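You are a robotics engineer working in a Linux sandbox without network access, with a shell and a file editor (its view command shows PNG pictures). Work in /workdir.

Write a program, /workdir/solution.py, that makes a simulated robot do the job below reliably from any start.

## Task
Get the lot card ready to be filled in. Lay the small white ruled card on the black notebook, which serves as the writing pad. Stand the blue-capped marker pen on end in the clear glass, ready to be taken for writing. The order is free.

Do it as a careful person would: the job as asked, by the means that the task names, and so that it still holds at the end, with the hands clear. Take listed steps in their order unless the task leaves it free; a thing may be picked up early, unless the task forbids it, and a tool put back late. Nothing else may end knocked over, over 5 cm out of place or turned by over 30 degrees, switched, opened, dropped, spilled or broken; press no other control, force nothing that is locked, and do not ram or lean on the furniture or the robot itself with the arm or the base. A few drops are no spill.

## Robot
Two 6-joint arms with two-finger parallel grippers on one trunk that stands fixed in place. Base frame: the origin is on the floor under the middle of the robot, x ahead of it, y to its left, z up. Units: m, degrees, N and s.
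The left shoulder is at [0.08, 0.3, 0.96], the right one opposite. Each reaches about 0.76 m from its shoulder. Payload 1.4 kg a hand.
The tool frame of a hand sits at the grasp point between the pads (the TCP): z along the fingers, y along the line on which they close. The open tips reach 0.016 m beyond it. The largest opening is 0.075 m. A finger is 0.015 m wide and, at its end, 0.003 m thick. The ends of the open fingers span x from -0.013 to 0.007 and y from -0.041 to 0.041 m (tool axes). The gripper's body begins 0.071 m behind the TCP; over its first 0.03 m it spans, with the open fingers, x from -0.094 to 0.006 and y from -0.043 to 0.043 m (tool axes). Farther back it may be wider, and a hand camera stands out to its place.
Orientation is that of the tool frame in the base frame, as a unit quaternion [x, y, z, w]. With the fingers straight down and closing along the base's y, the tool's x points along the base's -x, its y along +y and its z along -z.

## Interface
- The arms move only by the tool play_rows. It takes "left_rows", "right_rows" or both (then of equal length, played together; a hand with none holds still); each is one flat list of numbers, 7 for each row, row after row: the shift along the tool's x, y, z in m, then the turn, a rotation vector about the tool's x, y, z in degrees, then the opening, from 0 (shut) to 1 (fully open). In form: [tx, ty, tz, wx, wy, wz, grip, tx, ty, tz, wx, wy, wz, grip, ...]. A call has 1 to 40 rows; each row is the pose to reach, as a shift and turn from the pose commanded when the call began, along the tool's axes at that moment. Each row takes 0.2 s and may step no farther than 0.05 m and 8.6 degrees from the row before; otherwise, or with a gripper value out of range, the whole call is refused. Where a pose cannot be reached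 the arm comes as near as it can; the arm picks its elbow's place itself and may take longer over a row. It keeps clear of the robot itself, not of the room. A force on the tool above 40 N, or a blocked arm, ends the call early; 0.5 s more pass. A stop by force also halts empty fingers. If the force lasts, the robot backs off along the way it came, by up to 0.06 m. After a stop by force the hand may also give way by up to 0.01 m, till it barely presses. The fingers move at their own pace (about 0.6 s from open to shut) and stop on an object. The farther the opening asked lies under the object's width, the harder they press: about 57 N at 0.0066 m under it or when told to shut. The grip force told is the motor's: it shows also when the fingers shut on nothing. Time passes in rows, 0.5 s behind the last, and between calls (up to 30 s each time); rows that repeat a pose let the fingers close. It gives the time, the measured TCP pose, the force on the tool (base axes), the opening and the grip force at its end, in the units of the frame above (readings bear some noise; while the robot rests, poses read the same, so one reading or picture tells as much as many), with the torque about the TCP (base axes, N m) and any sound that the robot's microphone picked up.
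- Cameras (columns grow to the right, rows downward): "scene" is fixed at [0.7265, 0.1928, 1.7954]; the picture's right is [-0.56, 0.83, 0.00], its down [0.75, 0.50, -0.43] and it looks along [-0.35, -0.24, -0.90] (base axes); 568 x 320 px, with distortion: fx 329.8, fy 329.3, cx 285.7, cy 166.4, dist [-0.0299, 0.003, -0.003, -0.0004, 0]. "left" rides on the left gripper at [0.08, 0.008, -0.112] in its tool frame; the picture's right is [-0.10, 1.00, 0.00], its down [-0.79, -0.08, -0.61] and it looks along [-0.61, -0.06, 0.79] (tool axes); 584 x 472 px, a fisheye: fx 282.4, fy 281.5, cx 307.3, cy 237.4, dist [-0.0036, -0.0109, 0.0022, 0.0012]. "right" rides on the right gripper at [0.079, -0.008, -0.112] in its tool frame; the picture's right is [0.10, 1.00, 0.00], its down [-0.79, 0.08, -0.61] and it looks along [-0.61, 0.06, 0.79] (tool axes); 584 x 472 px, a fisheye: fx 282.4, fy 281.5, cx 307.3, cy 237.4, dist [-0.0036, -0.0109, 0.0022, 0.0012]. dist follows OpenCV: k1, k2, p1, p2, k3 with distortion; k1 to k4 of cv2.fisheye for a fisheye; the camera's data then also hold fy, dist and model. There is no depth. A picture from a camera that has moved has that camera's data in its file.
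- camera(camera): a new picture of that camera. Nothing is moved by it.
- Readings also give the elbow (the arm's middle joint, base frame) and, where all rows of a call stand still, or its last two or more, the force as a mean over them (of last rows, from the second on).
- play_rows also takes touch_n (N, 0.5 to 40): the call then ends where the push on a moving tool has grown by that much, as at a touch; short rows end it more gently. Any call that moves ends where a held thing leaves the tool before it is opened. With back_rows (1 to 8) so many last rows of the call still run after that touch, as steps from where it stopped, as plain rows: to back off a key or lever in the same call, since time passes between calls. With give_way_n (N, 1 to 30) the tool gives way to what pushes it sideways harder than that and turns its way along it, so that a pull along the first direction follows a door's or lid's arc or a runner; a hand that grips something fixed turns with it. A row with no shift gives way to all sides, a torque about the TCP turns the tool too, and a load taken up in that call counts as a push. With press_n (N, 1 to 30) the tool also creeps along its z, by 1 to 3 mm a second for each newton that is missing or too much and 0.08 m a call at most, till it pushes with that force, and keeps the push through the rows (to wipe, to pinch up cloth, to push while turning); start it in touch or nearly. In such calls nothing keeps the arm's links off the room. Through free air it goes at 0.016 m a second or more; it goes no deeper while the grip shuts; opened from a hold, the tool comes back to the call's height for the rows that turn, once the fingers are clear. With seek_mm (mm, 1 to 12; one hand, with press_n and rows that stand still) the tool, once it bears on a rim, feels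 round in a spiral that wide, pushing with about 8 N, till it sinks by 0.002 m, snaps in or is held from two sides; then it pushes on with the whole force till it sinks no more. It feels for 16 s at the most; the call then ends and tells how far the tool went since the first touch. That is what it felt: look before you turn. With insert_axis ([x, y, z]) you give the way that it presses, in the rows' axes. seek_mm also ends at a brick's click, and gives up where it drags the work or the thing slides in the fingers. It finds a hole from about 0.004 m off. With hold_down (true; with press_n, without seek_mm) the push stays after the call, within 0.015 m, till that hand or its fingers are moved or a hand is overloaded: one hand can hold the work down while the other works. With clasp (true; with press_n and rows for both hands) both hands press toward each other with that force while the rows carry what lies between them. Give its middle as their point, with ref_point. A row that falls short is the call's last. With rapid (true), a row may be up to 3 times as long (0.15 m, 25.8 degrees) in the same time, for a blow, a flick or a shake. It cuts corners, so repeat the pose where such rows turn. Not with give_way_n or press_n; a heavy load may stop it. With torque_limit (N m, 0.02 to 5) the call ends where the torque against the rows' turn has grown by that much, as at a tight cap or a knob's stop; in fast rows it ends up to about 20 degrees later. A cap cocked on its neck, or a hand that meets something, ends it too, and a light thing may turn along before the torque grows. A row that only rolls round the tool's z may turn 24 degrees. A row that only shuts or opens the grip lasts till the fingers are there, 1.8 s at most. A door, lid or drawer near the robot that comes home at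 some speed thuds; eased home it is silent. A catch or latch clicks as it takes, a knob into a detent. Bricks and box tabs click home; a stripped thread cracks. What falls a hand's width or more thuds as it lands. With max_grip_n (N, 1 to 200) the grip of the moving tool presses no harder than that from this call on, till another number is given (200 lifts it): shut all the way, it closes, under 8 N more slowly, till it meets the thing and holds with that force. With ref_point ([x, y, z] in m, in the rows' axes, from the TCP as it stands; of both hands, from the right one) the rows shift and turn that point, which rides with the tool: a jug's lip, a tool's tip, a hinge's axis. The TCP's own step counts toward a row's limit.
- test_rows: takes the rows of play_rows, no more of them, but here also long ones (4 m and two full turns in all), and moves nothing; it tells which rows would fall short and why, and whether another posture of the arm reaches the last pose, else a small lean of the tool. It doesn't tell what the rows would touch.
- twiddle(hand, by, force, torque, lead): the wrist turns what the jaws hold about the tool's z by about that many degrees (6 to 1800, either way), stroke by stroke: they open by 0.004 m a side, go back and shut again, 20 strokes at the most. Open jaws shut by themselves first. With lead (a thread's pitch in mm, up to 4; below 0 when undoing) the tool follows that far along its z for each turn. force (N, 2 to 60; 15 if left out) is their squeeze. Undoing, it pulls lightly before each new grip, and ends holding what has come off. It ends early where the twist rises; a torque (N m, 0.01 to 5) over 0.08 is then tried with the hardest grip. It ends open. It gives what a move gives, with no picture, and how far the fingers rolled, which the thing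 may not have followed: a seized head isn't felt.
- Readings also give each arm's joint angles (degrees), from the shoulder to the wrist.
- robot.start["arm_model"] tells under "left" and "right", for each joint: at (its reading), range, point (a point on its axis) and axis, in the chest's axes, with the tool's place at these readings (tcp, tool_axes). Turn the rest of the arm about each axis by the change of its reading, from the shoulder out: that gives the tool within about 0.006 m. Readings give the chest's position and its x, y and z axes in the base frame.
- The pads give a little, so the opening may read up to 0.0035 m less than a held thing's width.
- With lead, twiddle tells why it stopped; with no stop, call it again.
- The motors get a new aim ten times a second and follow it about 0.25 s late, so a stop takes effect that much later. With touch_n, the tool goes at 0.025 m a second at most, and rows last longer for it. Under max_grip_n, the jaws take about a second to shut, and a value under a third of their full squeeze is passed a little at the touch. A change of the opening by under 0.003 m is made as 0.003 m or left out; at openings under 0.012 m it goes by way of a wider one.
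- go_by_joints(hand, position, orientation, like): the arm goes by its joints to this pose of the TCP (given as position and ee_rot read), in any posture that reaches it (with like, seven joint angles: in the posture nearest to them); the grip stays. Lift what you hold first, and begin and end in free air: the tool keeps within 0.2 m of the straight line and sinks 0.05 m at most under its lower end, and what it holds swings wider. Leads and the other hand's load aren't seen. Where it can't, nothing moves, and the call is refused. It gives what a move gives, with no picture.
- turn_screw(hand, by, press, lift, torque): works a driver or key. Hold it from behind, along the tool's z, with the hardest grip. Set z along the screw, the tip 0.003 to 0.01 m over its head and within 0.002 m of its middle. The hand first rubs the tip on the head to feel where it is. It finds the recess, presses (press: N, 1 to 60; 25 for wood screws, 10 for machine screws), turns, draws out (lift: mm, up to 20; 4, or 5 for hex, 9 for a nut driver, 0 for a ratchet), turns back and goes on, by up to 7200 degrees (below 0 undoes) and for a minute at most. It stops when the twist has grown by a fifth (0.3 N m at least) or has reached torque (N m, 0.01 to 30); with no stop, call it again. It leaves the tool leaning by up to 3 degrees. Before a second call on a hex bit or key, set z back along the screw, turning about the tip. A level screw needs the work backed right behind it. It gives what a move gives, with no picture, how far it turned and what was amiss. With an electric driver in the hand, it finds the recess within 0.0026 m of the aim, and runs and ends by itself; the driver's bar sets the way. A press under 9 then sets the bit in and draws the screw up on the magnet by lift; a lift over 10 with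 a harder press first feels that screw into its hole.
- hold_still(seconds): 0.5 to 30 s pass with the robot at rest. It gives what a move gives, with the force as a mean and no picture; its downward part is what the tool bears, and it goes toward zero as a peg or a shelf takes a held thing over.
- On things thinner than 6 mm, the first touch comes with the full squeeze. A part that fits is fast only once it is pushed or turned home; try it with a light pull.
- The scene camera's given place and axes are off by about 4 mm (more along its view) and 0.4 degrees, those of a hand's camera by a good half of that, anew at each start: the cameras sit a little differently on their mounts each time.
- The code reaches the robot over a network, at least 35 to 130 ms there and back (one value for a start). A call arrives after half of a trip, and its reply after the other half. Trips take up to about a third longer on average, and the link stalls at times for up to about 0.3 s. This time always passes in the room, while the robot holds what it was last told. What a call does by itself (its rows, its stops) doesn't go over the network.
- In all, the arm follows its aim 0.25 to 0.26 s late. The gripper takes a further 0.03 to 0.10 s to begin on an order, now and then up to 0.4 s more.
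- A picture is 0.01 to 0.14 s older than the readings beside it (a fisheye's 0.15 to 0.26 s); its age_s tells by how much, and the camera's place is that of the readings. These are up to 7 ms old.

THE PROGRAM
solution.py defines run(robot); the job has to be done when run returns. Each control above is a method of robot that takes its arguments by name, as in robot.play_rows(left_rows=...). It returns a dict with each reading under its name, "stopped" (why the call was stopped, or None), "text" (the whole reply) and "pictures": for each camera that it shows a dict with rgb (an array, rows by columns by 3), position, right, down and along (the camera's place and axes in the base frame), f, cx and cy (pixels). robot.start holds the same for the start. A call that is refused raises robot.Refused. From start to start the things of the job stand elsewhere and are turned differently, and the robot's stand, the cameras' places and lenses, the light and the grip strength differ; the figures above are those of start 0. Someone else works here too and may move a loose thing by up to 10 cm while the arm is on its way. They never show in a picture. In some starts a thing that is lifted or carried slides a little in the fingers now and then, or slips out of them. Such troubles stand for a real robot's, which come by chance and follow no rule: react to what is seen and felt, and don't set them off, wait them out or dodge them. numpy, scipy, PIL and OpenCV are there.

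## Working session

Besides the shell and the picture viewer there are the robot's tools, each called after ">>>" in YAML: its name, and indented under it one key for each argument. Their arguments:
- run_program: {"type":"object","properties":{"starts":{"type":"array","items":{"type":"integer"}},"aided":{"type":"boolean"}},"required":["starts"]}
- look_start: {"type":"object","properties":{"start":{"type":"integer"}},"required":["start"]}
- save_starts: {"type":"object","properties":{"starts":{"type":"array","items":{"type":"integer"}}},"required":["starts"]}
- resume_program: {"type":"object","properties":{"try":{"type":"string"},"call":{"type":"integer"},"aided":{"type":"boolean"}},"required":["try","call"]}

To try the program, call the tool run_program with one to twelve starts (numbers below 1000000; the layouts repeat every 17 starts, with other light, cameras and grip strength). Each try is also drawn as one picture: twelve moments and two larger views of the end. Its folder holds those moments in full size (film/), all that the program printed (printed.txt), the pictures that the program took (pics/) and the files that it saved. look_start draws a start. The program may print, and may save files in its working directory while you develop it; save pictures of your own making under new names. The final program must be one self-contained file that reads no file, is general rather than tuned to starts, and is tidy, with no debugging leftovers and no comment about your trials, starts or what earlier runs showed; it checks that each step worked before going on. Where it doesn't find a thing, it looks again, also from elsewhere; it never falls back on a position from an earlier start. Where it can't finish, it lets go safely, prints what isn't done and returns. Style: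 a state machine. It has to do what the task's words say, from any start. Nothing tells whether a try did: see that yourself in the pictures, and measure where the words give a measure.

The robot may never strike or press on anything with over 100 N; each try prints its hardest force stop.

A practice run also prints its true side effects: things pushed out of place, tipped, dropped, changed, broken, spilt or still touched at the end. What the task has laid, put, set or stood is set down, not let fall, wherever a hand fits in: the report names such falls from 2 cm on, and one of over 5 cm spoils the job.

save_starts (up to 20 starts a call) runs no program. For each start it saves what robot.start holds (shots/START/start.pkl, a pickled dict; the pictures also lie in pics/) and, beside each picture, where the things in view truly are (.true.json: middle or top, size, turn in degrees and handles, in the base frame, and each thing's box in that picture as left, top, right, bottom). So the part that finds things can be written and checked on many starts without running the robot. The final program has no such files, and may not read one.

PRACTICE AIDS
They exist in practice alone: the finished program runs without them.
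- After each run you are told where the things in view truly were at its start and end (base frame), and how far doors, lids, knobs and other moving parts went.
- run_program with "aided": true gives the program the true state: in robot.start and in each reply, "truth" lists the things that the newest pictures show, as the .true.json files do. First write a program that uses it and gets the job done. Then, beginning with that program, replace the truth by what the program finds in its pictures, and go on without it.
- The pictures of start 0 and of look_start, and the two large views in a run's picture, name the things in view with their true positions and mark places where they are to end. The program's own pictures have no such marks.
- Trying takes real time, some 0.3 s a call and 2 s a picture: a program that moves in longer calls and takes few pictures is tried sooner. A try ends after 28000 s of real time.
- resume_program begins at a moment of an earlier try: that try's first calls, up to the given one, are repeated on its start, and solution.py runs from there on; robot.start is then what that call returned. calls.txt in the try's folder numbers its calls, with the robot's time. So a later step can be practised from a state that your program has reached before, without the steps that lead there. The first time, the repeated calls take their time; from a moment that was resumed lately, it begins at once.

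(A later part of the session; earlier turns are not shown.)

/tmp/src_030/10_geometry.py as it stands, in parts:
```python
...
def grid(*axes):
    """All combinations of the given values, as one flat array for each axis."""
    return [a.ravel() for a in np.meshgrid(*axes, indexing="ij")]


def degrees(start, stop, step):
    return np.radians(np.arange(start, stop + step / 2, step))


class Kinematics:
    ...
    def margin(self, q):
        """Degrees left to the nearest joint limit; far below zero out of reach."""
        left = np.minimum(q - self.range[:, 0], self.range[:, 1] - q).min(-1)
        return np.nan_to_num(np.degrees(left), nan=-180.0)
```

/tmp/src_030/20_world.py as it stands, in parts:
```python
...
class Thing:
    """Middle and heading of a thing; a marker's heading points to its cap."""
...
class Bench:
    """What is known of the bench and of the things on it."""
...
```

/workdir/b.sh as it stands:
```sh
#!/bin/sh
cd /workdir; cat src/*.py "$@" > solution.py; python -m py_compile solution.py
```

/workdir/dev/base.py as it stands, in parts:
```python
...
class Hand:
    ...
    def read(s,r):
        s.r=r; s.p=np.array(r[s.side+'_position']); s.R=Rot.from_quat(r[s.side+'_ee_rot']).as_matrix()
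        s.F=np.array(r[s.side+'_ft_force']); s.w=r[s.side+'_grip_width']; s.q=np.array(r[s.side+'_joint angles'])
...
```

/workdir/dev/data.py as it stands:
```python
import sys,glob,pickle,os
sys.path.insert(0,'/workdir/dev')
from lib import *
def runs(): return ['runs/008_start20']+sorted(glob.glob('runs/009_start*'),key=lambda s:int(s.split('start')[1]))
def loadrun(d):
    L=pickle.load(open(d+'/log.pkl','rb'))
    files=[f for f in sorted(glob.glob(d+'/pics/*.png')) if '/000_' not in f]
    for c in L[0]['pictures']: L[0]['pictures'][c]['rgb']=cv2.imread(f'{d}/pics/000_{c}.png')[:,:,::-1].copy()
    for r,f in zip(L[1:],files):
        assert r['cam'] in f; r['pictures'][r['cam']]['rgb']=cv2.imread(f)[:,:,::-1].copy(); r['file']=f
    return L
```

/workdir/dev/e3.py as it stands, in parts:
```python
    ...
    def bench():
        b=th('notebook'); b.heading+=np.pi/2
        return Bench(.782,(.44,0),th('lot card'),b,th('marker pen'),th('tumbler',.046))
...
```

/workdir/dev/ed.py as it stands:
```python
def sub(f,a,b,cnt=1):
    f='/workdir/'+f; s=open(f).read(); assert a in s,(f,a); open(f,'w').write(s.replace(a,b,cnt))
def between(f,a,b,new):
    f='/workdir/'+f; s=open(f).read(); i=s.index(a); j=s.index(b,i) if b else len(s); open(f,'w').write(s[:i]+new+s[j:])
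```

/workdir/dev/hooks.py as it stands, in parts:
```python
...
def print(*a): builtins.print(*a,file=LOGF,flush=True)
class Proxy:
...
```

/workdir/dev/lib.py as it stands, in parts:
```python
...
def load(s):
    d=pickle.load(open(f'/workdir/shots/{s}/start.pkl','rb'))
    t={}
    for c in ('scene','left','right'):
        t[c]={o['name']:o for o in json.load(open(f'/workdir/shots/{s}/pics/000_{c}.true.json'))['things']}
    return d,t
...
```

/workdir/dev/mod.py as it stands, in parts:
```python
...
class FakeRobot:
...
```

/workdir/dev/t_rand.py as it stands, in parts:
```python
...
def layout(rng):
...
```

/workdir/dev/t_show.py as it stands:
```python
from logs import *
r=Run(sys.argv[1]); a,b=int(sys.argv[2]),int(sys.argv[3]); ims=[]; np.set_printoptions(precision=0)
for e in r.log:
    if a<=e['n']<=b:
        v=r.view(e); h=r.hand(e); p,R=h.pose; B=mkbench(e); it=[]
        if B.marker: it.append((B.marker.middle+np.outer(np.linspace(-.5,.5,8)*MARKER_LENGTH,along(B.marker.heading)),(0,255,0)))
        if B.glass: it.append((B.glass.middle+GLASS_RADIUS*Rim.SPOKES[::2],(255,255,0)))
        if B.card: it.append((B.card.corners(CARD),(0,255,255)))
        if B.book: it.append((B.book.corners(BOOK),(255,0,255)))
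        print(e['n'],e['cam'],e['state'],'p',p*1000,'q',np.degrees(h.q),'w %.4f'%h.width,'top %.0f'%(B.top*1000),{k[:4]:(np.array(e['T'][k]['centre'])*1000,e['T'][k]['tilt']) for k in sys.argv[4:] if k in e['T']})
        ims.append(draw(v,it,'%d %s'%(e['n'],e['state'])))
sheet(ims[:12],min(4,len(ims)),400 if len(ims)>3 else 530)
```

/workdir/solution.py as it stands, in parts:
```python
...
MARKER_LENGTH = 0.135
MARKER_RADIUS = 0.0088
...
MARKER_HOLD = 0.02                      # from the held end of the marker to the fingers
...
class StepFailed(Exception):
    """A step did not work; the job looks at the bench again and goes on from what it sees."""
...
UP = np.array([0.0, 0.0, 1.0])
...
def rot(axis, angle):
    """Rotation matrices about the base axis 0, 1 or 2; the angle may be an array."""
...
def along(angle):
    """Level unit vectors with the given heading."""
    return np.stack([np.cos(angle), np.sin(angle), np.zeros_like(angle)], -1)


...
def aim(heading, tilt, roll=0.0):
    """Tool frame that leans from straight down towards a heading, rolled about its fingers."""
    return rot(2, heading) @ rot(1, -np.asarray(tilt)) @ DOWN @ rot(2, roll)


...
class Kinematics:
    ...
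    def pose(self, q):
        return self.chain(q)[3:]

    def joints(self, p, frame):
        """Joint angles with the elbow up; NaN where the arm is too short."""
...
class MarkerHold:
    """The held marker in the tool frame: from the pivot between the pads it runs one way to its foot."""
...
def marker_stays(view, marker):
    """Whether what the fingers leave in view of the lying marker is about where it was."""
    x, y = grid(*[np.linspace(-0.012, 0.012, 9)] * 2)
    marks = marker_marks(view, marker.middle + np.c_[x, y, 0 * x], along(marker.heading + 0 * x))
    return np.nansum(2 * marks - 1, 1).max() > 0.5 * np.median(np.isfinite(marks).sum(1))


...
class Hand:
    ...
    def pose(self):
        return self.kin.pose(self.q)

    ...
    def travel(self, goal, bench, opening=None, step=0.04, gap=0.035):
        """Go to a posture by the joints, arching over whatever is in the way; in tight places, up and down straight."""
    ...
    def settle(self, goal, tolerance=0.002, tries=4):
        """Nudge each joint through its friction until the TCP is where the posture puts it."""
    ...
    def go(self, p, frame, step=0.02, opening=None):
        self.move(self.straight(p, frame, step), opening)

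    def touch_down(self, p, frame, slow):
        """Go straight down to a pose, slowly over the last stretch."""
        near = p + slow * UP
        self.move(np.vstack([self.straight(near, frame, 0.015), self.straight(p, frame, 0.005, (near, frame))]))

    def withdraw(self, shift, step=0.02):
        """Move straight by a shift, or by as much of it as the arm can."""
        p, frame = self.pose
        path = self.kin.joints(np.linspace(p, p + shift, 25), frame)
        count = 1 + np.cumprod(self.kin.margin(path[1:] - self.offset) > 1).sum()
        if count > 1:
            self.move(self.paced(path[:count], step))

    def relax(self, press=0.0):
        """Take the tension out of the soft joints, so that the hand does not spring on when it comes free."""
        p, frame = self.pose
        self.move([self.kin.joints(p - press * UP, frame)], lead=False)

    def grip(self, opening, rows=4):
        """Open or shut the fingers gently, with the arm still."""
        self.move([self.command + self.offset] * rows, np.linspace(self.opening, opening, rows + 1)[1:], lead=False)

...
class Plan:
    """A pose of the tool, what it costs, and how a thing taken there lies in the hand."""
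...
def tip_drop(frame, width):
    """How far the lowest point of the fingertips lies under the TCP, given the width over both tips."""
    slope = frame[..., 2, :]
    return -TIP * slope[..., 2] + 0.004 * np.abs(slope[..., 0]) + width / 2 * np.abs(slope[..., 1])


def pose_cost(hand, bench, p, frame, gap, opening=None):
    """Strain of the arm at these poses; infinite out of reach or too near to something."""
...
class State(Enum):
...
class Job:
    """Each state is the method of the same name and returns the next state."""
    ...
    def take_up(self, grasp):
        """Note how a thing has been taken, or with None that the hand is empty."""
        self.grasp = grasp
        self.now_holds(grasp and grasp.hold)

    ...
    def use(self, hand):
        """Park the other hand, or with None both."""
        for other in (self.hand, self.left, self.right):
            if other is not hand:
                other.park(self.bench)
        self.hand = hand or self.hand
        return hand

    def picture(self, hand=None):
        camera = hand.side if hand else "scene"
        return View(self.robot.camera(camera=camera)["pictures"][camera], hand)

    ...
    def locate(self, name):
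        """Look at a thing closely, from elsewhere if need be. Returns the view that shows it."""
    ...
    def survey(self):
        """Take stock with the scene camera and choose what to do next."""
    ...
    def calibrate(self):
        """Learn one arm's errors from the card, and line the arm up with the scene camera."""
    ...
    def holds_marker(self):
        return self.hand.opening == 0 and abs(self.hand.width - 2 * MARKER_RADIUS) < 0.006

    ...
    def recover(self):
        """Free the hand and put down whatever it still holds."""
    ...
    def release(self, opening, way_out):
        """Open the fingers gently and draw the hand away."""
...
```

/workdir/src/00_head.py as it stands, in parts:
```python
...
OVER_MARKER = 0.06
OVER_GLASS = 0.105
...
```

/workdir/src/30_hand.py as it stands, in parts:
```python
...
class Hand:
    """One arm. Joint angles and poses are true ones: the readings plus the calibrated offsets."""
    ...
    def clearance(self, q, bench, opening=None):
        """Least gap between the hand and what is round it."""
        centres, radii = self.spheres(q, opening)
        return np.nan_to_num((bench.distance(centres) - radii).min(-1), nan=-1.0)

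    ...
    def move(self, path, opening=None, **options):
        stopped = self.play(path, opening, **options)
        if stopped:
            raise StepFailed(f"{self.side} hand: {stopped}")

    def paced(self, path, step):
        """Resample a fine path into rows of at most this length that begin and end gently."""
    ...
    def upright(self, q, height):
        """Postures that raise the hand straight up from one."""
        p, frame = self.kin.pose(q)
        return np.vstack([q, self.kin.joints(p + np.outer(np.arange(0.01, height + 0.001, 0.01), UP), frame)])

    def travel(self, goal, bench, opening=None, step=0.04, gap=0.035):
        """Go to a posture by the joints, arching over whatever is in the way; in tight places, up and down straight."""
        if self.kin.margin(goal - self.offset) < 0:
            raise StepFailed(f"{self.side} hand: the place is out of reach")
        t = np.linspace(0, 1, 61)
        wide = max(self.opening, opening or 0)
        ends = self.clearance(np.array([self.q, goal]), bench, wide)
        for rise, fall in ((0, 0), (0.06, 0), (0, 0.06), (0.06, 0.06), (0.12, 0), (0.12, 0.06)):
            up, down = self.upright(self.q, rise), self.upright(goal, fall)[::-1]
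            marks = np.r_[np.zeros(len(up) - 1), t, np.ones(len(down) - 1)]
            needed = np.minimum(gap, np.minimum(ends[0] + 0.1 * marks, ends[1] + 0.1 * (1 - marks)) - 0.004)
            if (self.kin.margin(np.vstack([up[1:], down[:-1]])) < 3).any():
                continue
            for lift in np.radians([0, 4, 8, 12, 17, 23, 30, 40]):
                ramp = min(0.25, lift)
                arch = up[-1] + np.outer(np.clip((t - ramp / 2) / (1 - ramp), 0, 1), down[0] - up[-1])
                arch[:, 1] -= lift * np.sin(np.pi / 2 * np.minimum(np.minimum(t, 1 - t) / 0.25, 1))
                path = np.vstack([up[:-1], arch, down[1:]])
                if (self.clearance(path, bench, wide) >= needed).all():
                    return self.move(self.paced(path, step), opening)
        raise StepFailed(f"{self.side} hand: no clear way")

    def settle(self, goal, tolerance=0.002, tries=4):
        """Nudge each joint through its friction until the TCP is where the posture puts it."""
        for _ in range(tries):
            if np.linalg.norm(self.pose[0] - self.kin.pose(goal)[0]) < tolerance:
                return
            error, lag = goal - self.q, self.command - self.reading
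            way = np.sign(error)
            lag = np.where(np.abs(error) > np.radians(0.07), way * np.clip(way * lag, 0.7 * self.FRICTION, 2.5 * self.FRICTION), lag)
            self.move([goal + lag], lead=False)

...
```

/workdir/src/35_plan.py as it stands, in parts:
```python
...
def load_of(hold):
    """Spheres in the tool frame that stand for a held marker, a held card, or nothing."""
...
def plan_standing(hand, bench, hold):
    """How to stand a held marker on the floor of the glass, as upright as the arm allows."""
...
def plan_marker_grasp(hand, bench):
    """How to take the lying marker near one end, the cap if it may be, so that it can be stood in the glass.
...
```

```bash
cd /workdir && cat > dev/x_slip.py <<'EOF'

# ---- grip trials
def forced(hand,bench,slope,banks):
    marker,rest=bench.marker,replace(bench,marker=None); best=Plan()
    for by_cap in (True,False):
        heading=marker.heading+np.pi*by_cap
        spot=marker.middle-along(heading)*(MARKER_LENGTH/2-MARKER_HOLD)
        for roll in (0,np.pi):
            for bank in np.radians(banks):
                frame=rot(2,heading)@rot(0,bank)@aim(0,np.radians(slope),roll)
                sink=(tip_drop(frame,2*MARKER_RADIUS+.006)-MARKER_RADIUS)/-frame[2,2]; p=spot-sink*frame[:,2]
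                c=(pose_cost(hand,rest,p[None],frame[None],.008)+pose_cost(hand,rest,p[None]+.06*UP,frame[None],.015,.05))[0]+(not by_cap)
                if c<best.cost: best=Plan(c,p,frame,MarkerHold(sink*UP,along(heading)@frame,.115,by_cap),.05)
    return best
def run(robot):
    P=Proxy(robot); j=Job(P); P.job=j; P.state='X'; out=[]
    s=j.survey()
    for _ in range(4):
        if not j.right.calibrated:
            j.left.calibrated=False
            try:
                j.left.calibrated=True; j.visits[State.CALIBRATE]+=1; j.calibrate()
            except StepFailed: pass
            j.survey()
    hand=j.use(j.right); B=j.bench
    styles=[('B',30,[0,5,-5]),('A',0,[15,-15]),('S',0,[0,5,-5]),('D',45,[0,5,-5])]
    k0=int(abs(robot.start['truth'][0]['centre'][0])*1000)
    for k in range(12):
        nm,slope,banks=styles[(k+k0)%4]
        try:
            if B.marker is None: j.survey(); j.use(hand)
            if B.marker is None: break
            j.locate('marker'); plan=forced(hand,B,slope,banks)
            if not plan.possible: out.append(nm.lower()+'-'); continue
            over=hand.kin.joints(plan.p+.06*UP,plan.frame); hand.travel(over,B,.05); hand.settle(over)
            if not marker_stays(j.picture(hand),B.marker): continue
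            j.way_out=.06*UP
            hand.touch_down(plan.p-.006*UP,plan.frame,.018); hand.grip(0.)
            if not j.holds_marker(): raise StepFailed('missed')
            z=1000*(hand.pose[0][2]-plan.p[2]); w=hand.width*1000
            m=B.marker; B.marker=None; j.take_up(plan)
            try:
                hand.go(plan.p+.06*UP,plan.frame,.008); j.way_out=None
                hand.withdraw(np.array([0.02,0,.06]),.025); hand.go(plan.p+.05*UP,plan.frame,.025)
                ok=j.holds_marker()
            except StepFailed: ok=False
            j.picture(hand); tz=P.T['marker pen']['centre'][2]
            out.append('%s%s(z%.0f w%.0f%s)'%(nm,'' if ok else 'XXX',z,w,' low' if ok and tz<B.top+.035 else ''))
            if ok:
                hand.go(plan.p+.002*UP,plan.frame,.012); j.release(.035,.06*UP)
            else: j.take_up(None); hand.relax()
            B.marker=m
        except (StepFailed,ValueError) as x:
            out.append('?'); 
            try: j.recover()
            except StepFailed: pass
            B.marker=None
    builtins.print(' '.join(out))
EOF
./b.sh dev/hooks.py dev/x_slip.py && sed -i 's/^hook(Job,.calibrate.,_cal)$/&/' solution.py && echo ok
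```

```text
ok
```

>>> run_program:
  starts: [6,7,14,0,2,9,11,13]
  aided: true

```text
start 6: the program ran to its end; ended at 331 s after 185 calls; force stops 0; side effects: none; picture: runs/035_start6/film.png
truly, at the start (base frame, m): lot card middle [0.535, 0.047, 0.783], turned -179.0 degrees; notebook middle [0.566, 0.231, 0.788], turned 28.0 degrees; marker pen middle [0.501, -0.11, 0.791], turned 159.0 degrees; tumbler middle [0.602, -0.264, 0.828], turned 170.0 degrees; paper offcut middle [0.763, 0.318, 0.787], turned -89.0 degrees; paper offcut middle [0.752, 0.373, 0.785], turned -90.0 degrees; paper offcut middle [0.773, 0.38, 0.787], turned -90.0 degrees; long paper trimming middle [0.786, 0.36, 0.792], its own corners [[0.718, 0.416, 0.79], [0.75, 0.37, 0.796], [0.86, 0.31, 0.785], [0.729, 0.425, 0.789]], 100% lying open; paper offcut middle [0.796, 0.295, 0.785], turned -86.0 degrees; paper offcut middle [0.77, 0.416, 0.809], turned -99.0 degrees; paper offcut middle [0.801, 0.337, 0.787], turned -90.0 degrees; paper offcut middle [0.784, 0.374, 0.789], turned -89.0 degrees; paper offcut middle [0.766, 0.429, 0.784], turned -90.0 degrees; large carrier bag middle [0.575, -0.657, 0.782], its own corners [[0.455, -0.5, 0.782], [0.455, -0.82, 0.782], [0.695, -0.82, 0.782], [0.695, -0.5, 0.784]], 100% lying open
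truly, at the end (base frame, m): lot card middle [0.535, 0.047, 0.783], turned -179.0 degrees; notebook middle [0.566, 0.231, 0.788], turned 28.0 degrees; marker pen middle [0.504, -0.12, 0.792], turned 161.0 degrees; tumbler middle [0.529, -0.264, 0.828], turned 173.0 degrees; kitchen scale tare button middle [0.494, 0.785, 0.801], slid to -0.0 (shut 0.0, open 0.002); kitchen scale middle [0.58, 0.84, 0.791], turned -90.0 degrees
truly, parts that move: kitchen scale tare button slides from 0 (shut) to 2 (open) mm: -0 at the start, -0 to -0 on the way, -0 at the end
D(z2 w19) B(z1 w18) A(z-0 w18) S(z-1 w16) D(z2 w16) B(z1 w16) A(z-1 w17) S(z-1 w17) D(z2 w16) BXXX(z1 w16) A(z-1 w17) S(z-1 w17)

start 7: the program ran to its end; ended at 236 s after 133 calls; force stops 0; side effects: none; picture: runs/035_start7/film.png
truly, at the start (base frame, m): lot card middle [0.53, 0.071, 0.783], turned 95.0 degrees; notebook middle [0.531, 0.262, 0.788], turned -60.0 degrees; marker pen middle [0.563, -0.082, 0.791], turned -32.0 degrees; tumbler middle [0.567, -0.326, 0.828], turned -134.0 degrees; paper offcut middle [0.763, 0.318, 0.787], turned -89.0 degrees; paper offcut middle [0.752, 0.373, 0.785], turned -90.0 degrees; paper offcut middle [0.773, 0.38, 0.787], turned -90.0 degrees; long paper trimming middle [0.786, 0.36, 0.792], its own corners [[0.718, 0.416, 0.79], [0.75, 0.37, 0.796], [0.86, 0.31, 0.785], [0.729, 0.425, 0.789]], 100% lying open; paper offcut middle [0.796, 0.295, 0.785], turned -86.0 degrees; paper offcut middle [0.77, 0.416, 0.809], turned -99.0 degrees; paper offcut middle [0.801, 0.337, 0.787], turned -90.0 degrees; paper offcut middle [0.784, 0.374, 0.789], turned -89.0 degrees; paper offcut middle [0.766, 0.429, 0.784], turned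 -90.0 degrees; large carrier bag middle [0.575, -0.657, 0.782], its own corners [[0.455, -0.5, 0.782], [0.455, -0.82, 0.782], [0.695, -0.82, 0.782], [0.695, -0.5, 0.784]], 100% lying open
truly, at the end (base frame, m): lot card middle [0.53, 0.071, 0.783], turned 95.0 degrees; notebook middle [0.531, 0.262, 0.788], turned -60.0 degrees; marker pen middle [0.51, -0.033, 0.791], turned -13.0 degrees; tumbler middle [0.567, -0.326, 0.828], turned -134.0 degrees; kitchen scale tare button middle [0.494, 0.785, 0.801], slid to -0.0 (shut 0.0, open 0.002); kitchen scale middle [0.58, 0.84, 0.791], turned -90.0 degrees
truly, parts that move: kitchen scale tare button slides from 0 (shut) to 2 (open) mm: -0 at the start, -0 to -0 on the way, -0 at the end
s- D(z3 w16) B(z3 w15) AXXX(z1 w16) s- DXXX(z2 w16) B(z1 w15) AXXX(z0 w16) s- D(z2 w16) BXXX(z2 w16) A(z1 w16)

start 14: the program ran to its end; ended at 197 s after 100 calls; force stops 0; side effects: none; picture: runs/035_start14/film.png
truly, at the start (base frame, m): lot card middle [0.595, 0.105, 0.783], turned -132.0 degrees; notebook middle [0.612, 0.33, 0.788], turned 161.0 degrees; marker pen middle [0.542, -0.132, 0.791], turned 93.0 degrees; tumbler middle [0.623, -0.21, 0.828], turned 126.0 degrees; paper offcut middle [0.802, 0.373, 0.785], turned -90.0 degrees; paper offcut middle [0.813, 0.318, 0.787], turned -89.0 degrees; large carrier bag middle [0.625, -0.657, 0.782], its own corners [[0.505, -0.5, 0.782], [0.505, -0.82, 0.782], [0.745, -0.82, 0.782], [0.745, -0.5, 0.784]], 100% lying open; paper offcut middle [0.823, 0.38, 0.787], turned -90.0 degrees
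truly, at the end (base frame, m): lot card middle [0.595, 0.105, 0.783], turned -132.0 degrees; notebook middle [0.612, 0.33, 0.788], turned 161.0 degrees; marker pen middle [0.535, -0.22, 0.792], turned 88.0 degrees; tumbler middle [0.623, -0.21, 0.828], turned 126.0 degrees; kitchen scale tare button middle [0.544, 0.785, 0.801], slid to -0.0 (shut 0.0, open 0.002)
truly, parts that move: kitchen scale tare button slides from 0 (shut) to 2 (open) mm: -0 at the start, -0 to -0 on the way, -0 at the end
d- b- ? S(z0 w17) DXXX(z0 w16) B(z-1 w16) A(z0 w17) S(z-1 w17) ? ? ? ?

start 0: the program ran to its end; ended at 227 s after 124 calls; force stops 0; side effects: none; picture: runs/035_start0/film.png
truly, at the start (base frame, m): lot card middle [0.613, 0.03, 0.783], turned -113.0 degrees; notebook middle [0.554, 0.275, 0.788], turned -164.0 degrees; marker pen middle [0.516, -0.134, 0.791], turned -109.0 degrees; tumbler middle [0.481, -0.27, 0.828], turned 128.0 degrees; paper offcut middle [0.752, 0.273, 0.785], turned -90.0 degrees; paper offcut middle [0.763, 0.218, 0.787], turned -89.0 degrees; paper offcut middle [0.773, 0.28, 0.787], turned -90.0 degrees; paper offcut middle [0.77, 0.316, 0.809], turned -99.0 degrees; paper offcut middle [0.766, 0.329, 0.784], turned -90.0 degrees; long paper trimming middle [0.786, 0.26, 0.792], its own corners [[0.718, 0.316, 0.79], [0.75, 0.27, 0.796], [0.86, 0.21, 0.785], [0.729, 0.325, 0.789]], 100% lying open; paper offcut middle [0.784, 0.274, 0.789], turned -89.0 degrees; kitchen scale tare button middle [0.494, 0.685, 0.801], slid to -0.0 (shut 0.0, open 0.002); paper offcut middle [0.801, 0.237, 0.787], turned -90.0 degrees
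truly, at the end (base frame, m): lot card middle [0.613, 0.03, 0.783], turned -113.0 degrees; notebook middle [0.554, 0.275, 0.788], turned -164.0 degrees; marker pen middle [0.512, -0.135, 0.791], turned -109.0 degrees; tumbler middle [0.503, -0.264, 0.828], turned 132.0 degrees; kitchen scale tare button middle [0.494, 0.685, 0.801], slid to -0.0 (shut 0.0, open 0.002); kitchen scale middle [0.58, 0.74, 0.791], turned -90.0 degrees
truly, parts that move: kitchen scale tare button slides from 0 (shut) to 2 (open) mm: -0 at the start, -0 to -0 on the way, -0 at the end
A(z2 w18) S(z2 w17) ? b- A(z1 w17) S(z1 w18) d- b- A(z2 w18) S(z2 w19) d- b-

start 2: the program ran to its end; ended at 319 s after 178 calls; force stops 0; side effects: none; picture: runs/035_start2/film.png
truly, at the start (base frame, m): lot card middle [0.56, 0.13, 0.783], turned 168.0 degrees; notebook middle [0.552, 0.385, 0.788], turned -153.0 degrees; marker pen middle [0.559, -0.2, 0.791], turned -39.0 degrees; tumbler middle [0.56, -0.365, 0.828], turned -72.0 degrees; paper offcut middle [0.763, 0.318, 0.787], turned -89.0 degrees; paper offcut middle [0.752, 0.373, 0.785], turned -90.0 degrees; paper offcut middle [0.773, 0.38, 0.787], turned -90.0 degrees; long paper trimming middle [0.786, 0.36, 0.792], its own corners [[0.718, 0.416, 0.79], [0.75, 0.37, 0.796], [0.86, 0.31, 0.785], [0.729, 0.425, 0.789]], 100% lying open; paper offcut middle [0.796, 0.295, 0.785], turned -86.0 degrees; paper offcut middle [0.77, 0.416, 0.809], turned -99.0 degrees; paper offcut middle [0.801, 0.337, 0.787], turned -90.0 degrees; paper offcut middle [0.784, 0.374, 0.789], turned -89.0 degrees; paper offcut middle [0.766, 0.429, 0.784], turned -90.0 degrees; large carrier bag middle [0.575, -0.657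, 0.782], its own corners [[0.455, -0.5, 0.782], [0.455, -0.82, 0.782], [0.695, -0.82, 0.782], [0.695, -0.5, 0.784]], 100% lying open
truly, at the end (base frame, m): lot card middle [0.56, 0.13, 0.783], turned 168.0 degrees; notebook middle [0.552, 0.385, 0.788], turned -153.0 degrees; marker pen middle [0.48, -0.18, 0.792], turned -36.0 degrees; tumbler middle [0.56, -0.365, 0.828], turned -72.0 degrees; kitchen scale tare button middle [0.494, 0.785, 0.801], slid to -0.0 (shut 0.0, open 0.002); kitchen scale middle [0.58, 0.84, 0.791], turned -90.0 degrees
truly, parts that move: kitchen scale tare button slides from 0 (shut) to 2 (open) mm: -0 at the start, -0 to -0 on the way, -0 at the end
BXXX(z2 w16) A(z1 w17) S(z1 w16) DXXX(z2 w15) B(z2 w16) A(z0 w17) S(z0 w17) D(z2 w16) B(z1 w16) A(z1 w17) S(z0 w17) DXXX(z2 w16)

start 9: the program ran to its end; ended at 369 s after 188 calls; force stops 0; side effects: none; picture: runs/035_start9/film.png
truly, at the start (base frame, m): lot card middle [0.622, 0.055, 0.783], turned 170.0 degrees; notebook middle [0.54, 0.295, 0.788], turned -156.0 degrees; marker pen middle [0.574, -0.126, 0.791], turned 125.0 degrees; tumbler middle [0.49, -0.295, 0.828], turned -132.0 degrees; paper offcut middle [0.763, 0.318, 0.787], turned -89.0 degrees; paper offcut middle [0.752, 0.373, 0.785], turned -90.0 degrees; paper offcut middle [0.773, 0.38, 0.787], turned -90.0 degrees; long paper trimming middle [0.786, 0.36, 0.792], its own corners [[0.718, 0.416, 0.79], [0.75, 0.37, 0.796], [0.86, 0.31, 0.785], [0.729, 0.425, 0.789]], 100% lying open; paper offcut middle [0.796, 0.295, 0.785], turned -86.0 degrees; paper offcut middle [0.77, 0.416, 0.809], turned -99.0 degrees; paper offcut middle [0.801, 0.337, 0.787], turned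 -90.0 degrees; paper offcut middle [0.784, 0.374, 0.789], turned -89.0 degrees; paper offcut middle [0.766, 0.429, 0.784], turned -90.0 degrees; large carrier bag middle [0.575, -0.657, 0.782], its own corners [[0.455, -0.5, 0.782], [0.455, -0.82, 0.782], [0.695, -0.82, 0.782], [0.695, -0.5, 0.784]], 100% lying open
truly, at the end (base frame, m): lot card middle [0.622, 0.055, 0.783], turned 170.0 degrees; notebook middle [0.54, 0.295, 0.788], turned -156.0 degrees; marker pen middle [0.557, -0.171, 0.79], turned 115.0 degrees; tumbler middle [0.49, -0.295, 0.828], turned -132.0 degrees; kitchen scale tare button middle [0.494, 0.785, 0.801], slid to -0.0 (shut 0.0, open 0.002); sack cloth middle [0.957, -0.159, 0.79], its own corners [[0.843, 0.151, 0.783], [0.692, -0.298, 0.785], [1.063, -0.475, 0.794], [1.225, 0.001, 0.788]], 94% lying open; kitchen scale middle [0.58, 0.84, 0.791], turned -90.0 degrees
truly, parts that move: kitchen scale tare button slides from 0 (shut) to 2 (open) mm: -0 at the start, -0 to -0 on the way, -0 at the end
S(z3 w19) D(z7 w18) B(z5 w17) A(z1 w17) S(z3 w17) D(z5 w16) B(z4 w16) A(z2 w17) S(z2 w17) D(z4 w17) B(z3 w17) A(z1 w17)

start 11: the program ran to its end; ended at 197 s after 120 calls; force stops 0; side effects: none; picture: runs/035_start11/film.png
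truly, at the start (base frame, m): lot card middle [0.595, 0.131, 0.783], turned -137.0 degrees; notebook middle [0.534, 0.393, 0.788], turned 104.0 degrees; marker pen middle [0.579, 0.001, 0.791], turned -15.0 degrees; tumbler middle [0.504, -0.316, 0.828], turned 48.0 degrees; paper offcut middle [0.763, 0.318, 0.787], turned -89.0 degrees; paper offcut middle [0.752, 0.373, 0.785], turned -90.0 degrees; paper offcut middle [0.773, 0.38, 0.787], turned -90.0 degrees; long paper trimming middle [0.786, 0.36, 0.792], its own corners [[0.718, 0.416, 0.79], [0.75, 0.37, 0.796], [0.86, 0.31, 0.785], [0.729, 0.425, 0.789]], 100% lying open; paper offcut middle [0.796, 0.295, 0.785], turned -86.0 degrees; paper offcut middle [0.77, 0.416, 0.809], turned -99.0 degrees; paper offcut middle [0.801, 0.337, 0.787], turned -90.0 degrees; large carrier bag middle [0.575, -0.657, 0.782], its own corners [[0.455, -0.5, 0.782], [0.455, -0.82, 0.782], [0.695, -0.82, 0.782], [0.695, -0.5, 0.784]], 100% lying open; paper offcut middle [0.784, 0.374, 0.789], turned -89.0 degrees; paper offcut middle [0.766, 0.429, 0.784], turned -90.0 degrees
truly, at the end (base frame, m): lot card middle [0.595, 0.131, 0.783], turned -137.0 degrees; notebook middle [0.534, 0.393, 0.788], turned 104.0 degrees; marker pen middle [0.586, -0.008, 0.79], turned -15.0 degrees; tumbler middle [0.588, -0.295, 0.828], turned 48.0 degrees; kitchen scale tare button middle [0.494, 0.785, 0.801], slid to -0.0 (shut 0.0, open 0.002); paper offcut middle [0.763, 0.318, 0.787], turned -89.0 degrees; kitchen scale middle [0.58, 0.84, 0.791], turned -90.0 degrees; sack cloth middle [0.957, -0.159, 0.79], its own corners [[0.843, 0.151, 0.783], [0.692, -0.298, 0.785], [1.063, -0.475, 0.794], [1.225, 0.001, 0.788]],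 94% lying open; paper offcut middle [0.801, 0.337, 0.787], turned -90.0 degrees
truly, parts that move: kitchen scale tare button slides from 0 (shut) to 2 (open) mm: -0 at the start, -0 to -0 on the way, -0 at the end
D(z2 w16) B(z0 w16) a- s- D(z1 w16) B(z-0 w16) a- s- D(z1 w16 low) B(z1 w16) a- s-

start 13: the program ran to its end; ended at 284 s after 158 calls; force stops 0; side effects: marker was dropped, not set down; picture: runs/035_start13/film.png
truly, at the start (base frame, m): lot card middle [0.534, 0.05, 0.783], turned -37.0 degrees; notebook middle [0.522, 0.384, 0.788], turned -87.0 degrees; marker pen middle [0.509, -0.053, 0.791], turned -18.0 degrees; tumbler middle [0.586, -0.307, 0.828], turned -11.0 degrees; paper offcut middle [0.763, 0.318, 0.787], turned -89.0 degrees; paper offcut middle [0.752, 0.373, 0.785], turned -90.0 degrees; paper offcut middle [0.773, 0.38, 0.787], turned -90.0 degrees; long paper trimming middle [0.786, 0.36, 0.792], its own corners [[0.718, 0.416, 0.79], [0.75, 0.37, 0.796], [0.86, 0.31, 0.785], [0.729, 0.425, 0.789]], 100% lying open; paper offcut middle [0.77, 0.416, 0.809], turned -99.0 degrees; paper offcut middle [0.796, 0.295, 0.785], turned -86.0 degrees; paper offcut middle [0.801, 0.337, 0.787], turned -90.0 degrees; paper offcut middle [0.784, 0.374, 0.789], turned -89.0 degrees; paper offcut middle [0.766, 0.429, 0.784], turned -90.0 degrees; large carrier bag middle [0.575, -0.657, 0.782], its own corners [[0.455, -0.5, 0.782], [0.455, -0.82, 0.782], [0.695, -0.82, 0.782], [0.695, -0.5, 0.784]], 100% lying open
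truly, at the end (base frame, m): lot card middle [0.534, 0.05, 0.783], turned -37.0 degrees; notebook middle [0.522, 0.384, 0.788], turned -87.0 degrees; marker pen middle [0.152, -0.071, 0.056], turned 83.0 degrees; tumbler middle [0.586, -0.307, 0.828], turned -11.0 degrees; kitchen scale tare button middle [0.494, 0.785, 0.801], slid to -0.0 (shut 0.0, open 0.002); large carrier bag middle [0.575, -0.657, 0.782], its own corners [[0.455, -0.5, 0.782], [0.455, -0.82, 0.782], [0.695, -0.82, 0.782], [0.695, -0.5, 0.784]], 100% lying open; kitchen scale middle [0.58, 0.84, 0.791], turned -90.0 degrees
truly, parts that move: kitchen scale tare button slides from 0 (shut) to 2 (open) mm: -0 at the start, -0 to -0 on the way, -0 at the end
? D(z0 w15) B(z-0 w15) A(z-2 w16) S(z-2 w16) D(z0 w15) B(z-0 w15) AXXX(z-2 w16) S(z-2 w15) DXXX(z-0 w15) ?
```

```bash
cd /workdir && tail -12 runs/035_start13/log.txt | cut -c1-200; echo; tail -12 runs/035_start14/log.txt | cut -c1-200; tail -14 runs/035_start14/calls.txt; cd dev; python t_show.py 035_start14 85 100 'marker pen' tumbler
```

```text
    [held marker pen t=169.0] [-32.9   0.3  42. ] tilt 35
    [moved marker pen t=192.6] [-1. -5.  0.] to [ 502. -129.  790.] -22.0 42 tcp dist 43
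    [held marker pen t=195.4] [-40.2  -0.4  31.9] tilt 42
    [held marker pen t=222.5] [-41.1  -6.3  61.1] tilt 18
   >> 222.5 stopped in row 8 (right hand): the held thing left the tool; the commanded pose is now the measured one
    [held marker pen t=238.2] [-49.7  -2.5   7.3] tilt 17
    [held marker pen t=264.3] [-32.4  -0.3  40.3] tilt 10
    [held marker pen t=266.3] [822.3 -57.5 391.1] tilt 72
   >> 266.3 heard: thud, thud
   >> 266.3 stopped in row 6 (right hand): the held thing left the tool; the commanded pose is now the measured one
RECOVER t=279 call 156 c[11  3] b[10  3] m[356 -49] g[9 4]
SURVEY t=279 call 156 c[11  3] b[10  3] m- g[9 4]

   >> 107.5 stopped in row 6 (right hand): the held thing left the tool; the commanded pose is now the measured one
    [held marker pen t=126.2] [-42.7   0.6  32.1] tilt 53
    [moved marker pen t=153.0] [-6.  0.  0.] to [ 544. -217.  792.] 89.0 70 tcp dist 54
    [held marker pen t=155.8] [43.7  2.6  8.5] tilt 69
    [moved marker pen t=182.8] [-10.  -1.   0.] to [ 534. -218.  792.] 89.0 107 tcp dist 51
RECOVER t=197 call 100 c[-3  8] b[-4  8] m[3 6] g[-3  5]
SURVEY t=197 call 100 c[-3  8] b[-4  8] m- g[-3  5]
RECOVER t=197 call 100 c[-3  8] b[-4  8] m- g[-3  5]
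SURVEY t=197 call 100 c[-3  8] b[-4  8] m- g[-3  5]
RECOVER t=197 call 100 c[-3  8] b[-4  8] m- g[-3  5]
SURVEY t=197 call 100 c[-3  8] b[-4  8] m- g[-3  5]
RECOVER t=197 call 100 c[-3  8] b[-4  8] m- g[-3  5]
87 171.5 s camera
88 176.6 s play_rows
89 177.8 s play_rows
90 177.8 s camera
91 180.8 s play_rows
92 182.8 s play_rows
93 185.5 s play_rows
94 187.1 s play_rows
95 188.7 s play_rows
96 188.7 s camera
97 190.7 s play_rows
98 191.9 s play_rows
99 194.8 s play_rows
100 196.8 s play_rowsTraceback (most recent call last):
  File "/workdir/dev/t_show.py", line 2, in <module>
    r=Run(sys.argv[1]); a,b=int(sys.argv[2]),int(sys.argv[3]); ims=[]; np.set_printoptions(precision=0)
  File "/workdir/dev/logs.py", line 8, in __init__
    s.name=name; s.dir='/workdir/runs/'+name; s.start,s.log=pickle.load(open(s.dir+'/log.pkl','rb'))
                                                                        ~~~~^^^^^^^^^^^^^^^^^^^^^^^
FileNotFoundError: [Errno 2] No such file or directory: '/workdir/runs/035_start14/log.pkl'
```

View /workdir/v/a.png

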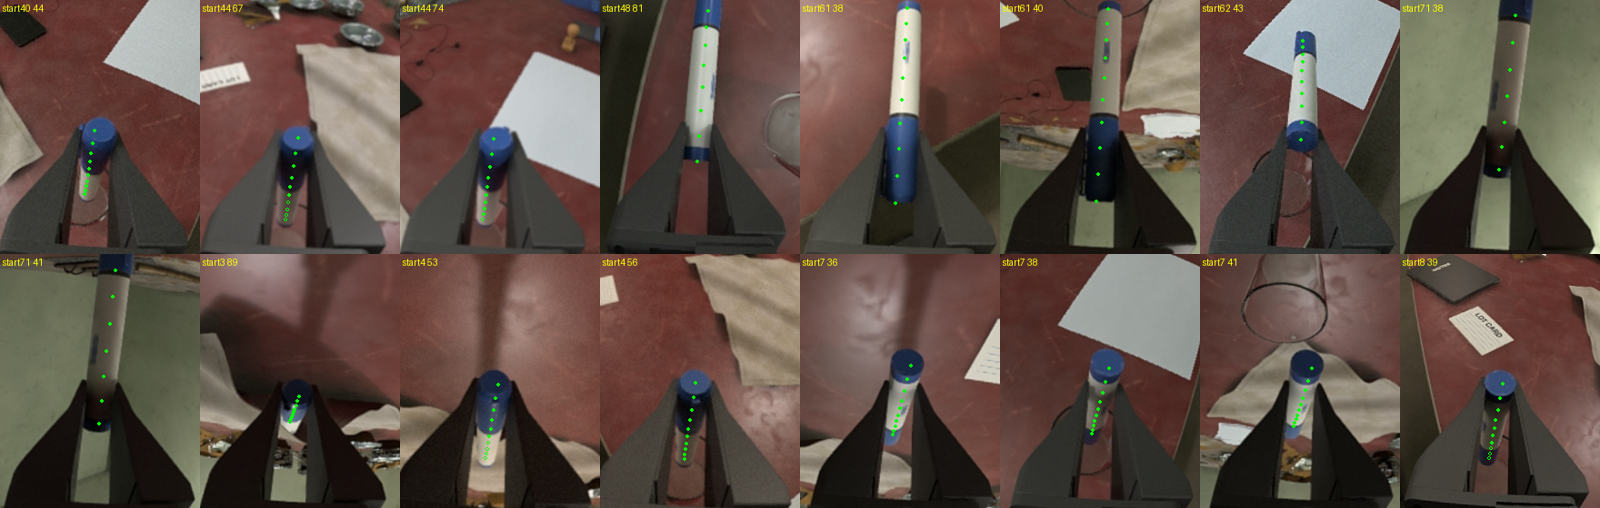

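```bash
cd /workdir/dev && cat t_rand.py; cat mod.py; ls ../runs/035_start14/pics | tail -6; cat ../runs/035_start14/pics/$(ls ../runs/035_start14/pics | tail -2 | head -1)
```

```text
from mod import *
from t_plan import tb
np.set_printoptions(precision=3)
def layout(rng):
    e=rng.choice([.444,.494],p=[.8,.2])
    while True:
        th=lambda x,y,z: Thing(np.array([e+rng.uniform(*x),rng.uniform(*y),.782+z]),rng.uniform(-np.pi,np.pi))
        b=Bench(.782,(e,0.),th((.04,.21),(-.09,.22),.0015),th((.065,.17),(.18,.43),.013),th((.04,.22),(-.27,.05),.009),th((.037,.22),(-.42,-.11),.092))
        pts=lambda T,S: np.vstack([np.linspace(a,c,9) for a,c in zip(T.corners(S),np.roll(T.corners(S),1,0))])
        ms=np.array([MARKER_LENGTH,.018])
        if b.distance_from_things(pts(b.card,CARD)).min()<.015: continue
        if replace(b,marker=None).distance_from_things(pts(b.marker,ms)).min()<.015: continue
        if b.depth(pts(b.card,CARD)).min()<-.005 or b.depth(pts(b.marker,ms)).min()<0: continue
        return b
def dry(b,L,Rh):
    out=[]
    hs=[(plan_marker_grasp(h,b),h) for h in (Rh,L)]; g,h=min(hs,key=lambda x:x[0].cost-(x[1] is Rh))
    for hh in (L,Rh): hh.reading=hh.PARKED.copy(); hh.load=load_of(None); hh.opening=0.05
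    def trav(h,q,b,*a,**k):
        h.move=lambda *a,**k:None; h.travel(q,b,*a,**k); h.reading=q
    step='marker'
    try:
        if not g.possible: raise StepFailed('no grasp')
        trav(Rh,Rh.viewpoint(b.glass.middle,b,(0,20,0),.24),b)
        trav(h,h.viewpoint(b.marker.middle,b,(0,20,0),.24),b)
        trav(h,h.kin.joints(g.p+OVER_MARKER*UP,g.frame),b,g.opening); h.opening=0; h.load=load_of(g.hold); c=replace(b,marker=None)
        p=plan_standing(h,c,g.hold); shaft=-p.frame@g.hold.way; step='carry'
        trav(h,h.kin.joints(p.p+OVER_GLASS*shaft,p.frame),c,gap=.02); h.straight(p.p-.028*shaft,p.frame)
        if h is L: out.append('left')
    except StepFailed as x: out.append('!%s: %s'%(step,x))
    b=replace(b,marker=None,marker_stands=True); L.load=Rh.load=load_of(None)
    try:
        for n in range(9):
            step='slide'
            g=plan_card_grasp(L,b,b.card)
            if g.possible: break
            stop,last=plan_route(L,b); shift=(stop-b.card.middle)*[1,1,0]
            h,p=min(((h,plan_stroke(h,b,shift)) for h in (L,Rh)),key=lambda o:o[1].cost+(o[0] is Rh))
            if not p.possible: raise StepFailed('no stroke')
            if p.hold<.5: out.append('flat')
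            h.reading=h.PARKED.copy(); trav(h,h.kin.joints(p.p+OVER_CARD*UP,p.frame),b,0.)
            b.card=Thing(b.card.middle+shift*min(1,.09/np.linalg.norm(shift)),b.card.heading)
        else: raise StepFailed('endless')
        step='take'; trav(L,L.viewpoint(b.card.middle,b,(0,20,0),.24),b); en=plan_card_entry(L,b,g); trav(L,L.kin.joints(en+OVER_ENTRY*UP,g.frame),b,CARD_OPENING)
        pl,_=closing_path(g,b.card); L.load=load_of(g.hold); L.opening=0; b.card=None
        L.reading=L.kin.joints(pl[-1],g.frame); pf=plan_card_lift(L,b,pl[-1],heading_of(g.frame[:,2])); L.reading=L.straight(*pf)[-1]
        step='lay'; path=plan_laying(L,b,g.hold,b.book)
        if path is None: raise StepFailed('no laying')
        trav(L,L.kin.joints(path[0][0]+.02*UP,path[1][0]),b,gap=.015); L.reading=L.kin.joints(path[0][-1],path[1][-1]); L.load=load_of(None); L.opening=.03
        w=.04*(UP-unit(path[1][-1,:,2]*[1,1,0])); L.reading=L.straight(path[0][-1]+w*[.3,.3,1],path[1][-1])[-1]; step='park'; trav(L,L.PARKED,b)
    except StepFailed as x: out.append('!%s: %s'%(step,x))
    return out
if __name__=='__main__':
  d,t=load(0); rob=FakeRobot(d)
  for k in range(int(sys.argv[1]),int(sys.argv[2])):
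    b=layout(np.random.default_rng(k)); o=dry(b,Hand(rob,'left'),Hand(rob,'right'))
    if any(x[0]=='!' for x in o): print(k,o,'e',b.edge[0],*['%s%s %.0f'%(n[0],getattr(b,n).middle[:2],np.degrees(getattr(b,n).heading)) for n in ('card','book','marker','glass')],flush=True)
import sys,glob,types,time
sys.path.insert(0,'/workdir/dev')
from data import *
import numpy as np
src=''.join(open(f).read() for f in sorted(glob.glob('/workdir/src/*.py')))
M=types.ModuleType('M'); sys.modules['M']=M; exec(compile(src,'M','exec'),M.__dict__)
globals().update({k:v for k,v in M.__dict__.items() if not k.startswith('__')})
np.set_printoptions(precision=2,suppress=True,linewidth=200)
class FakeRobot:
    def __init__(s,start): s.start=start
def terr(th,o,per=180,add=0):
    return np.r_[(th.middle-o['centre'])[:2]*1000,(np.degrees(th.heading)-o['yaw']-add+per/2)%per-per/2]
110_right.json
110_right.png
113_right.json
113_right.png
120_right.json
120_right.png
{"position": [0.5325, -0.2528, 0.9546], "right": [-0.9961, -0.0669, -0.0563], "down": [-0.0873, 0.7921, 0.6042], "along": [0.0042, 0.6068, -0.7949], "f": 282.4, "cx": 307.3, "cy": 237.4, "fy": 281.5, "dist": [-0.0036, -0.0109, 0.0022, 0.0012], "model": "fisheye", "age_s": 0.164}
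```

```bash
cd /workdir/dev && cat > t_stuck.py <<'EOF'
from t_rand import *
def trav(h,q0,q,b,*a,**k):
    h.reading=q0; P=[]; h.move=lambda p,*a,**k:P.append(p); h.travel(q,b,*a,**k); return P[0]
def exits(h,q0,b,tag,out):
    h.load=load_of(None)
    for o in (.035,):
        h.opening=o
        try: trav(h,q0,h.PARKED,b)
        except StepFailed as x: out.append(tag+'>park %s clr %.3f'%(np.degrees(q0).round(),h.clearance(q0,b,o)))
def dry2(b,L,Rh,rng):
    out=[]
    for hh in (L,Rh): hh.reading=hh.PARKED.copy(); hh.load=load_of(None); hh.opening=0.05
    g,h=min([(plan_marker_grasp(h,b),h) for h in (Rh,L)],key=lambda x:x[0].cost-(x[1] is Rh))
    if g.possible:
        over=h.kin.joints(g.p+OVER_MARKER*UP,g.frame); exits(h,over,b,'over',out)
        exits(h,h.kin.joints(g.p+.03*UP,g.frame),b,'low',out)
        c=replace(b,marker=None); h.load=load_of(g.hold); h.opening=0; p=plan_standing(h,c,g.hold); shaft=-p.frame@g.hold.way
        try:
            path=trav(h,over,h.kin.joints(p.p+OVER_GLASS*shaft,p.frame),c,step=.025,gap=.02)
            for q in path[::3]: exits(h,q,c,'carry',out)
        except StepFailed: out.append('carry')
        exits(h,h.kin.joints(p.p+.07*shaft,p.frame),replace(c,marker_stands=True),'stood',out)
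    # any posture with a little room
    h=Rh; h.load=load_of(None); n=0
    while n<6:
        p=b.glass.middle+rng.uniform([-.15,-.15,-.07],[.1,.15,.05]); q=h.kin.joints(p,aim(rng.uniform(-2,2),rng.uniform(0,1),rng.uniform(-3,3)))
        if h.kin.margin(q)>3 and 0.004<h.clearance(q,b,.035)<.03: n+=1; exits(h,q,b,'any',out)
    return out
if __name__=='__main__':
  d,t=load(0); rob=FakeRobot(d); print(np.degrees(Hand(rob,'right').kin.range).T)
  b=Bench(.782,(.494,0.),None,None,Thing(np.array([.535,-.22,.791]),1.54),Thing(np.array([.623,-.21,.874]))); h=Hand(rob,'right'); out=[]
  for bank in (0,15,-15):
      F=rot(2,1.54+np.pi)@rot(0,np.radians(bank))@aim(0,0,np.pi); q=h.kin.joints(np.array([.534,-.172,.857]),F); print(np.degrees(q),h.clearance(q,b,.035)); exits(h,q,b,'s14',out)
  print(out)
  for k in range(int(sys.argv[1]),int(sys.argv[2])):
    rng=np.random.default_rng(k); b=layout(rng); o=dry2(b,Hand(rob,'left'),Hand(rob,'right'),rng)
    if o: print(k,o,flush=True)
EOF
time python t_stuck.py 0 120
```

```text
[[-148.  -88.    2.  -88.    2. -118.]
 [ 173.  118.  175.   88.  178.  118.]]
[ 19.891  62.273  38.205  79.521  90.    -68.345] 0.03314990454999353
[ 21.845  43.956  73.694  48.556  95.95  -67.111] 0.034149159131267134
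[ 18.223     nan     nan     nan  84.925 -70.642] -1.0
['s14>park [ 18.  nan  nan  nan  85. -71.] clr -1.000']
72 ['any>park [  11.   59.   69.   77.  133. -101.] clr 0.015']
73 ['carry']
real	1m1.810s
user	1m1.346s
sys	0m0.157s
```

```bash
cd /workdir && PYTHONPATH=dev python - <<'EOF'
from ed import *
f='src/30_hand.py'
s=open(f).read()
a=s.index('    def travel(self, goal'); b=s.index('    def settle(self')
s=s[:a]+'''    def escape(self, q, bench, opening):
        """Postures that lead from one into the open, each with more room than the last."""
        steps = np.stack(grid(*[np.radians([0, -1.5, 1.5])] * 6), 1)
        path = [q]
        for _ in range(25):
            near = path[-1] + steps
            room = np.minimum(self.clearance(near, bench, opening), 0.1) - 0.01 * np.linalg.norm(steps, axis=1)
            room[self.kin.margin(near - self.offset) < min(self.kin.margin(q - self.offset), 4)] = -np.inf
            if room.argmax() == 0:
                break
            path.append(near[room.argmax()])
        return np.array(path)

    def lead_outs(self, goal, bench, opening):
        """Pairs of short ways, out of the present posture and out of the goal: none, straight up, or any."""
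        for rise, fall in ((0, 0), (0.06, 0), (0, 0.06), (0.06, 0.06), (0.12, 0), (0.12, 0.06)):
            up, down = self.upright(self.q, rise), self.upright(goal, fall)
            if (self.kin.margin(np.vstack([up[1:], down[1:]])) > 3).all():
                yield up, down
        yield self.escape(self.q, bench, opening), self.escape(goal, bench, opening)

    def travel(self, goal, bench, opening=None, step=0.04, gap=0.035):
        """Go to a posture by the joints, arching over whatever is in the way."""
        if self.kin.margin(goal - self.offset) < 0:
            raise StepFailed(f"{self.side} hand: the place is out of reach")
        t = np.linspace(0, 1, 61)
        wide = max(self.opening, opening or 0)
        ends = self.clearance(np.array([self.q, goal]), bench, wide)
        for up, down in self.lead_outs(goal, bench, wide):
            marks = np.r_[np.zeros(len(up) - 1), t, np.ones(len(down) - 1)]
            needed = np.minimum(gap, np.minimum(ends[0] + 0.1 * marks, ends[1] + 0.1 * (1 - marks)) - 0.004)
            for lift in np.radians([0, 4, 8, 12, 17, 23, 30, 40]):
                ramp = min(0.25, lift)
                arch = up[-1] + np.outer(np.clip((t - ramp / 2) / (1 - ramp), 0, 1), down[-1] - up[-1])
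                arch[:, 1] -= lift * np.sin(np.pi / 2 * np.minimum(np.minimum(t, 1 - t) / 0.25, 1))
                path = np.vstack([up[:-1], arch, down[-2::-1]])
                if (self.clearance(path, bench, wide) >= needed).all():
                    return self.move(self.paced(path, step), opening)
        raise StepFailed(f"{self.side} hand: no clear way")

'''+s[b:]
open(f,'w').write(s)
EOF
./b.sh; cd dev; python - <<'EOF'
from t_stuck import *
import time
d,t=load(0); rob=FakeRobot(d)
for k in (72,73):
    rng=np.random.default_rng(k); b=layout(rng); print(k,dry2(b,Hand(rob,'left'),Hand(rob,'right'),rng))
# start 14 neighbourhood
h=Hand(rob,'right'); rng=np.random.default_rng(0); used=[]; esc=Hand.escape
def e2(s,q,b,o):
    t=time.time(); r=esc(s,q,b,o); used.append((len(r),time.time()-t,s.kin.pose(r[-1])[0]-s.kin.pose(q)[0])); return r
Hand.escape=e2; out=[]
for n in range(300):
    b=Bench(.782,(.494,0.),None,None,None,Thing(np.array([.623,-.21,.874])+rng.normal(0,.02,3)*[1,1,0]))
    F=rot(2,1.54+np.pi+rng.normal(0,.2))@rot(0,rng.normal(0,.08))@aim(0,0,np.pi); q=h.kin.joints(np.array([.534,-.172,.857])+rng.normal(0,.01,3),F)
    if h.kin.margin(q)>1 and h.clearance(q,b,.035)>0: exits(h,q,b,'s14',out)
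print(out,len(used)); print(used[:6])
EOF
```

```text
72 []
73 []
[] 14
[(6, 0.025203943252563477, array([-0.04 ,  0.064,  0.045])), (1, 0.00426030158996582, array([0., 0., 0.])), (6, 0.025022029876708984, array([-0.053,  0.067,  0.05 ])), (1, 0.004225015640258789, array([0., 0., 0.])), (6, 0.023926973342895508, array([-0.049,  0.069,  0.045])), (1, 0.004022836685180664, array([0., 0., 0.]))]
```

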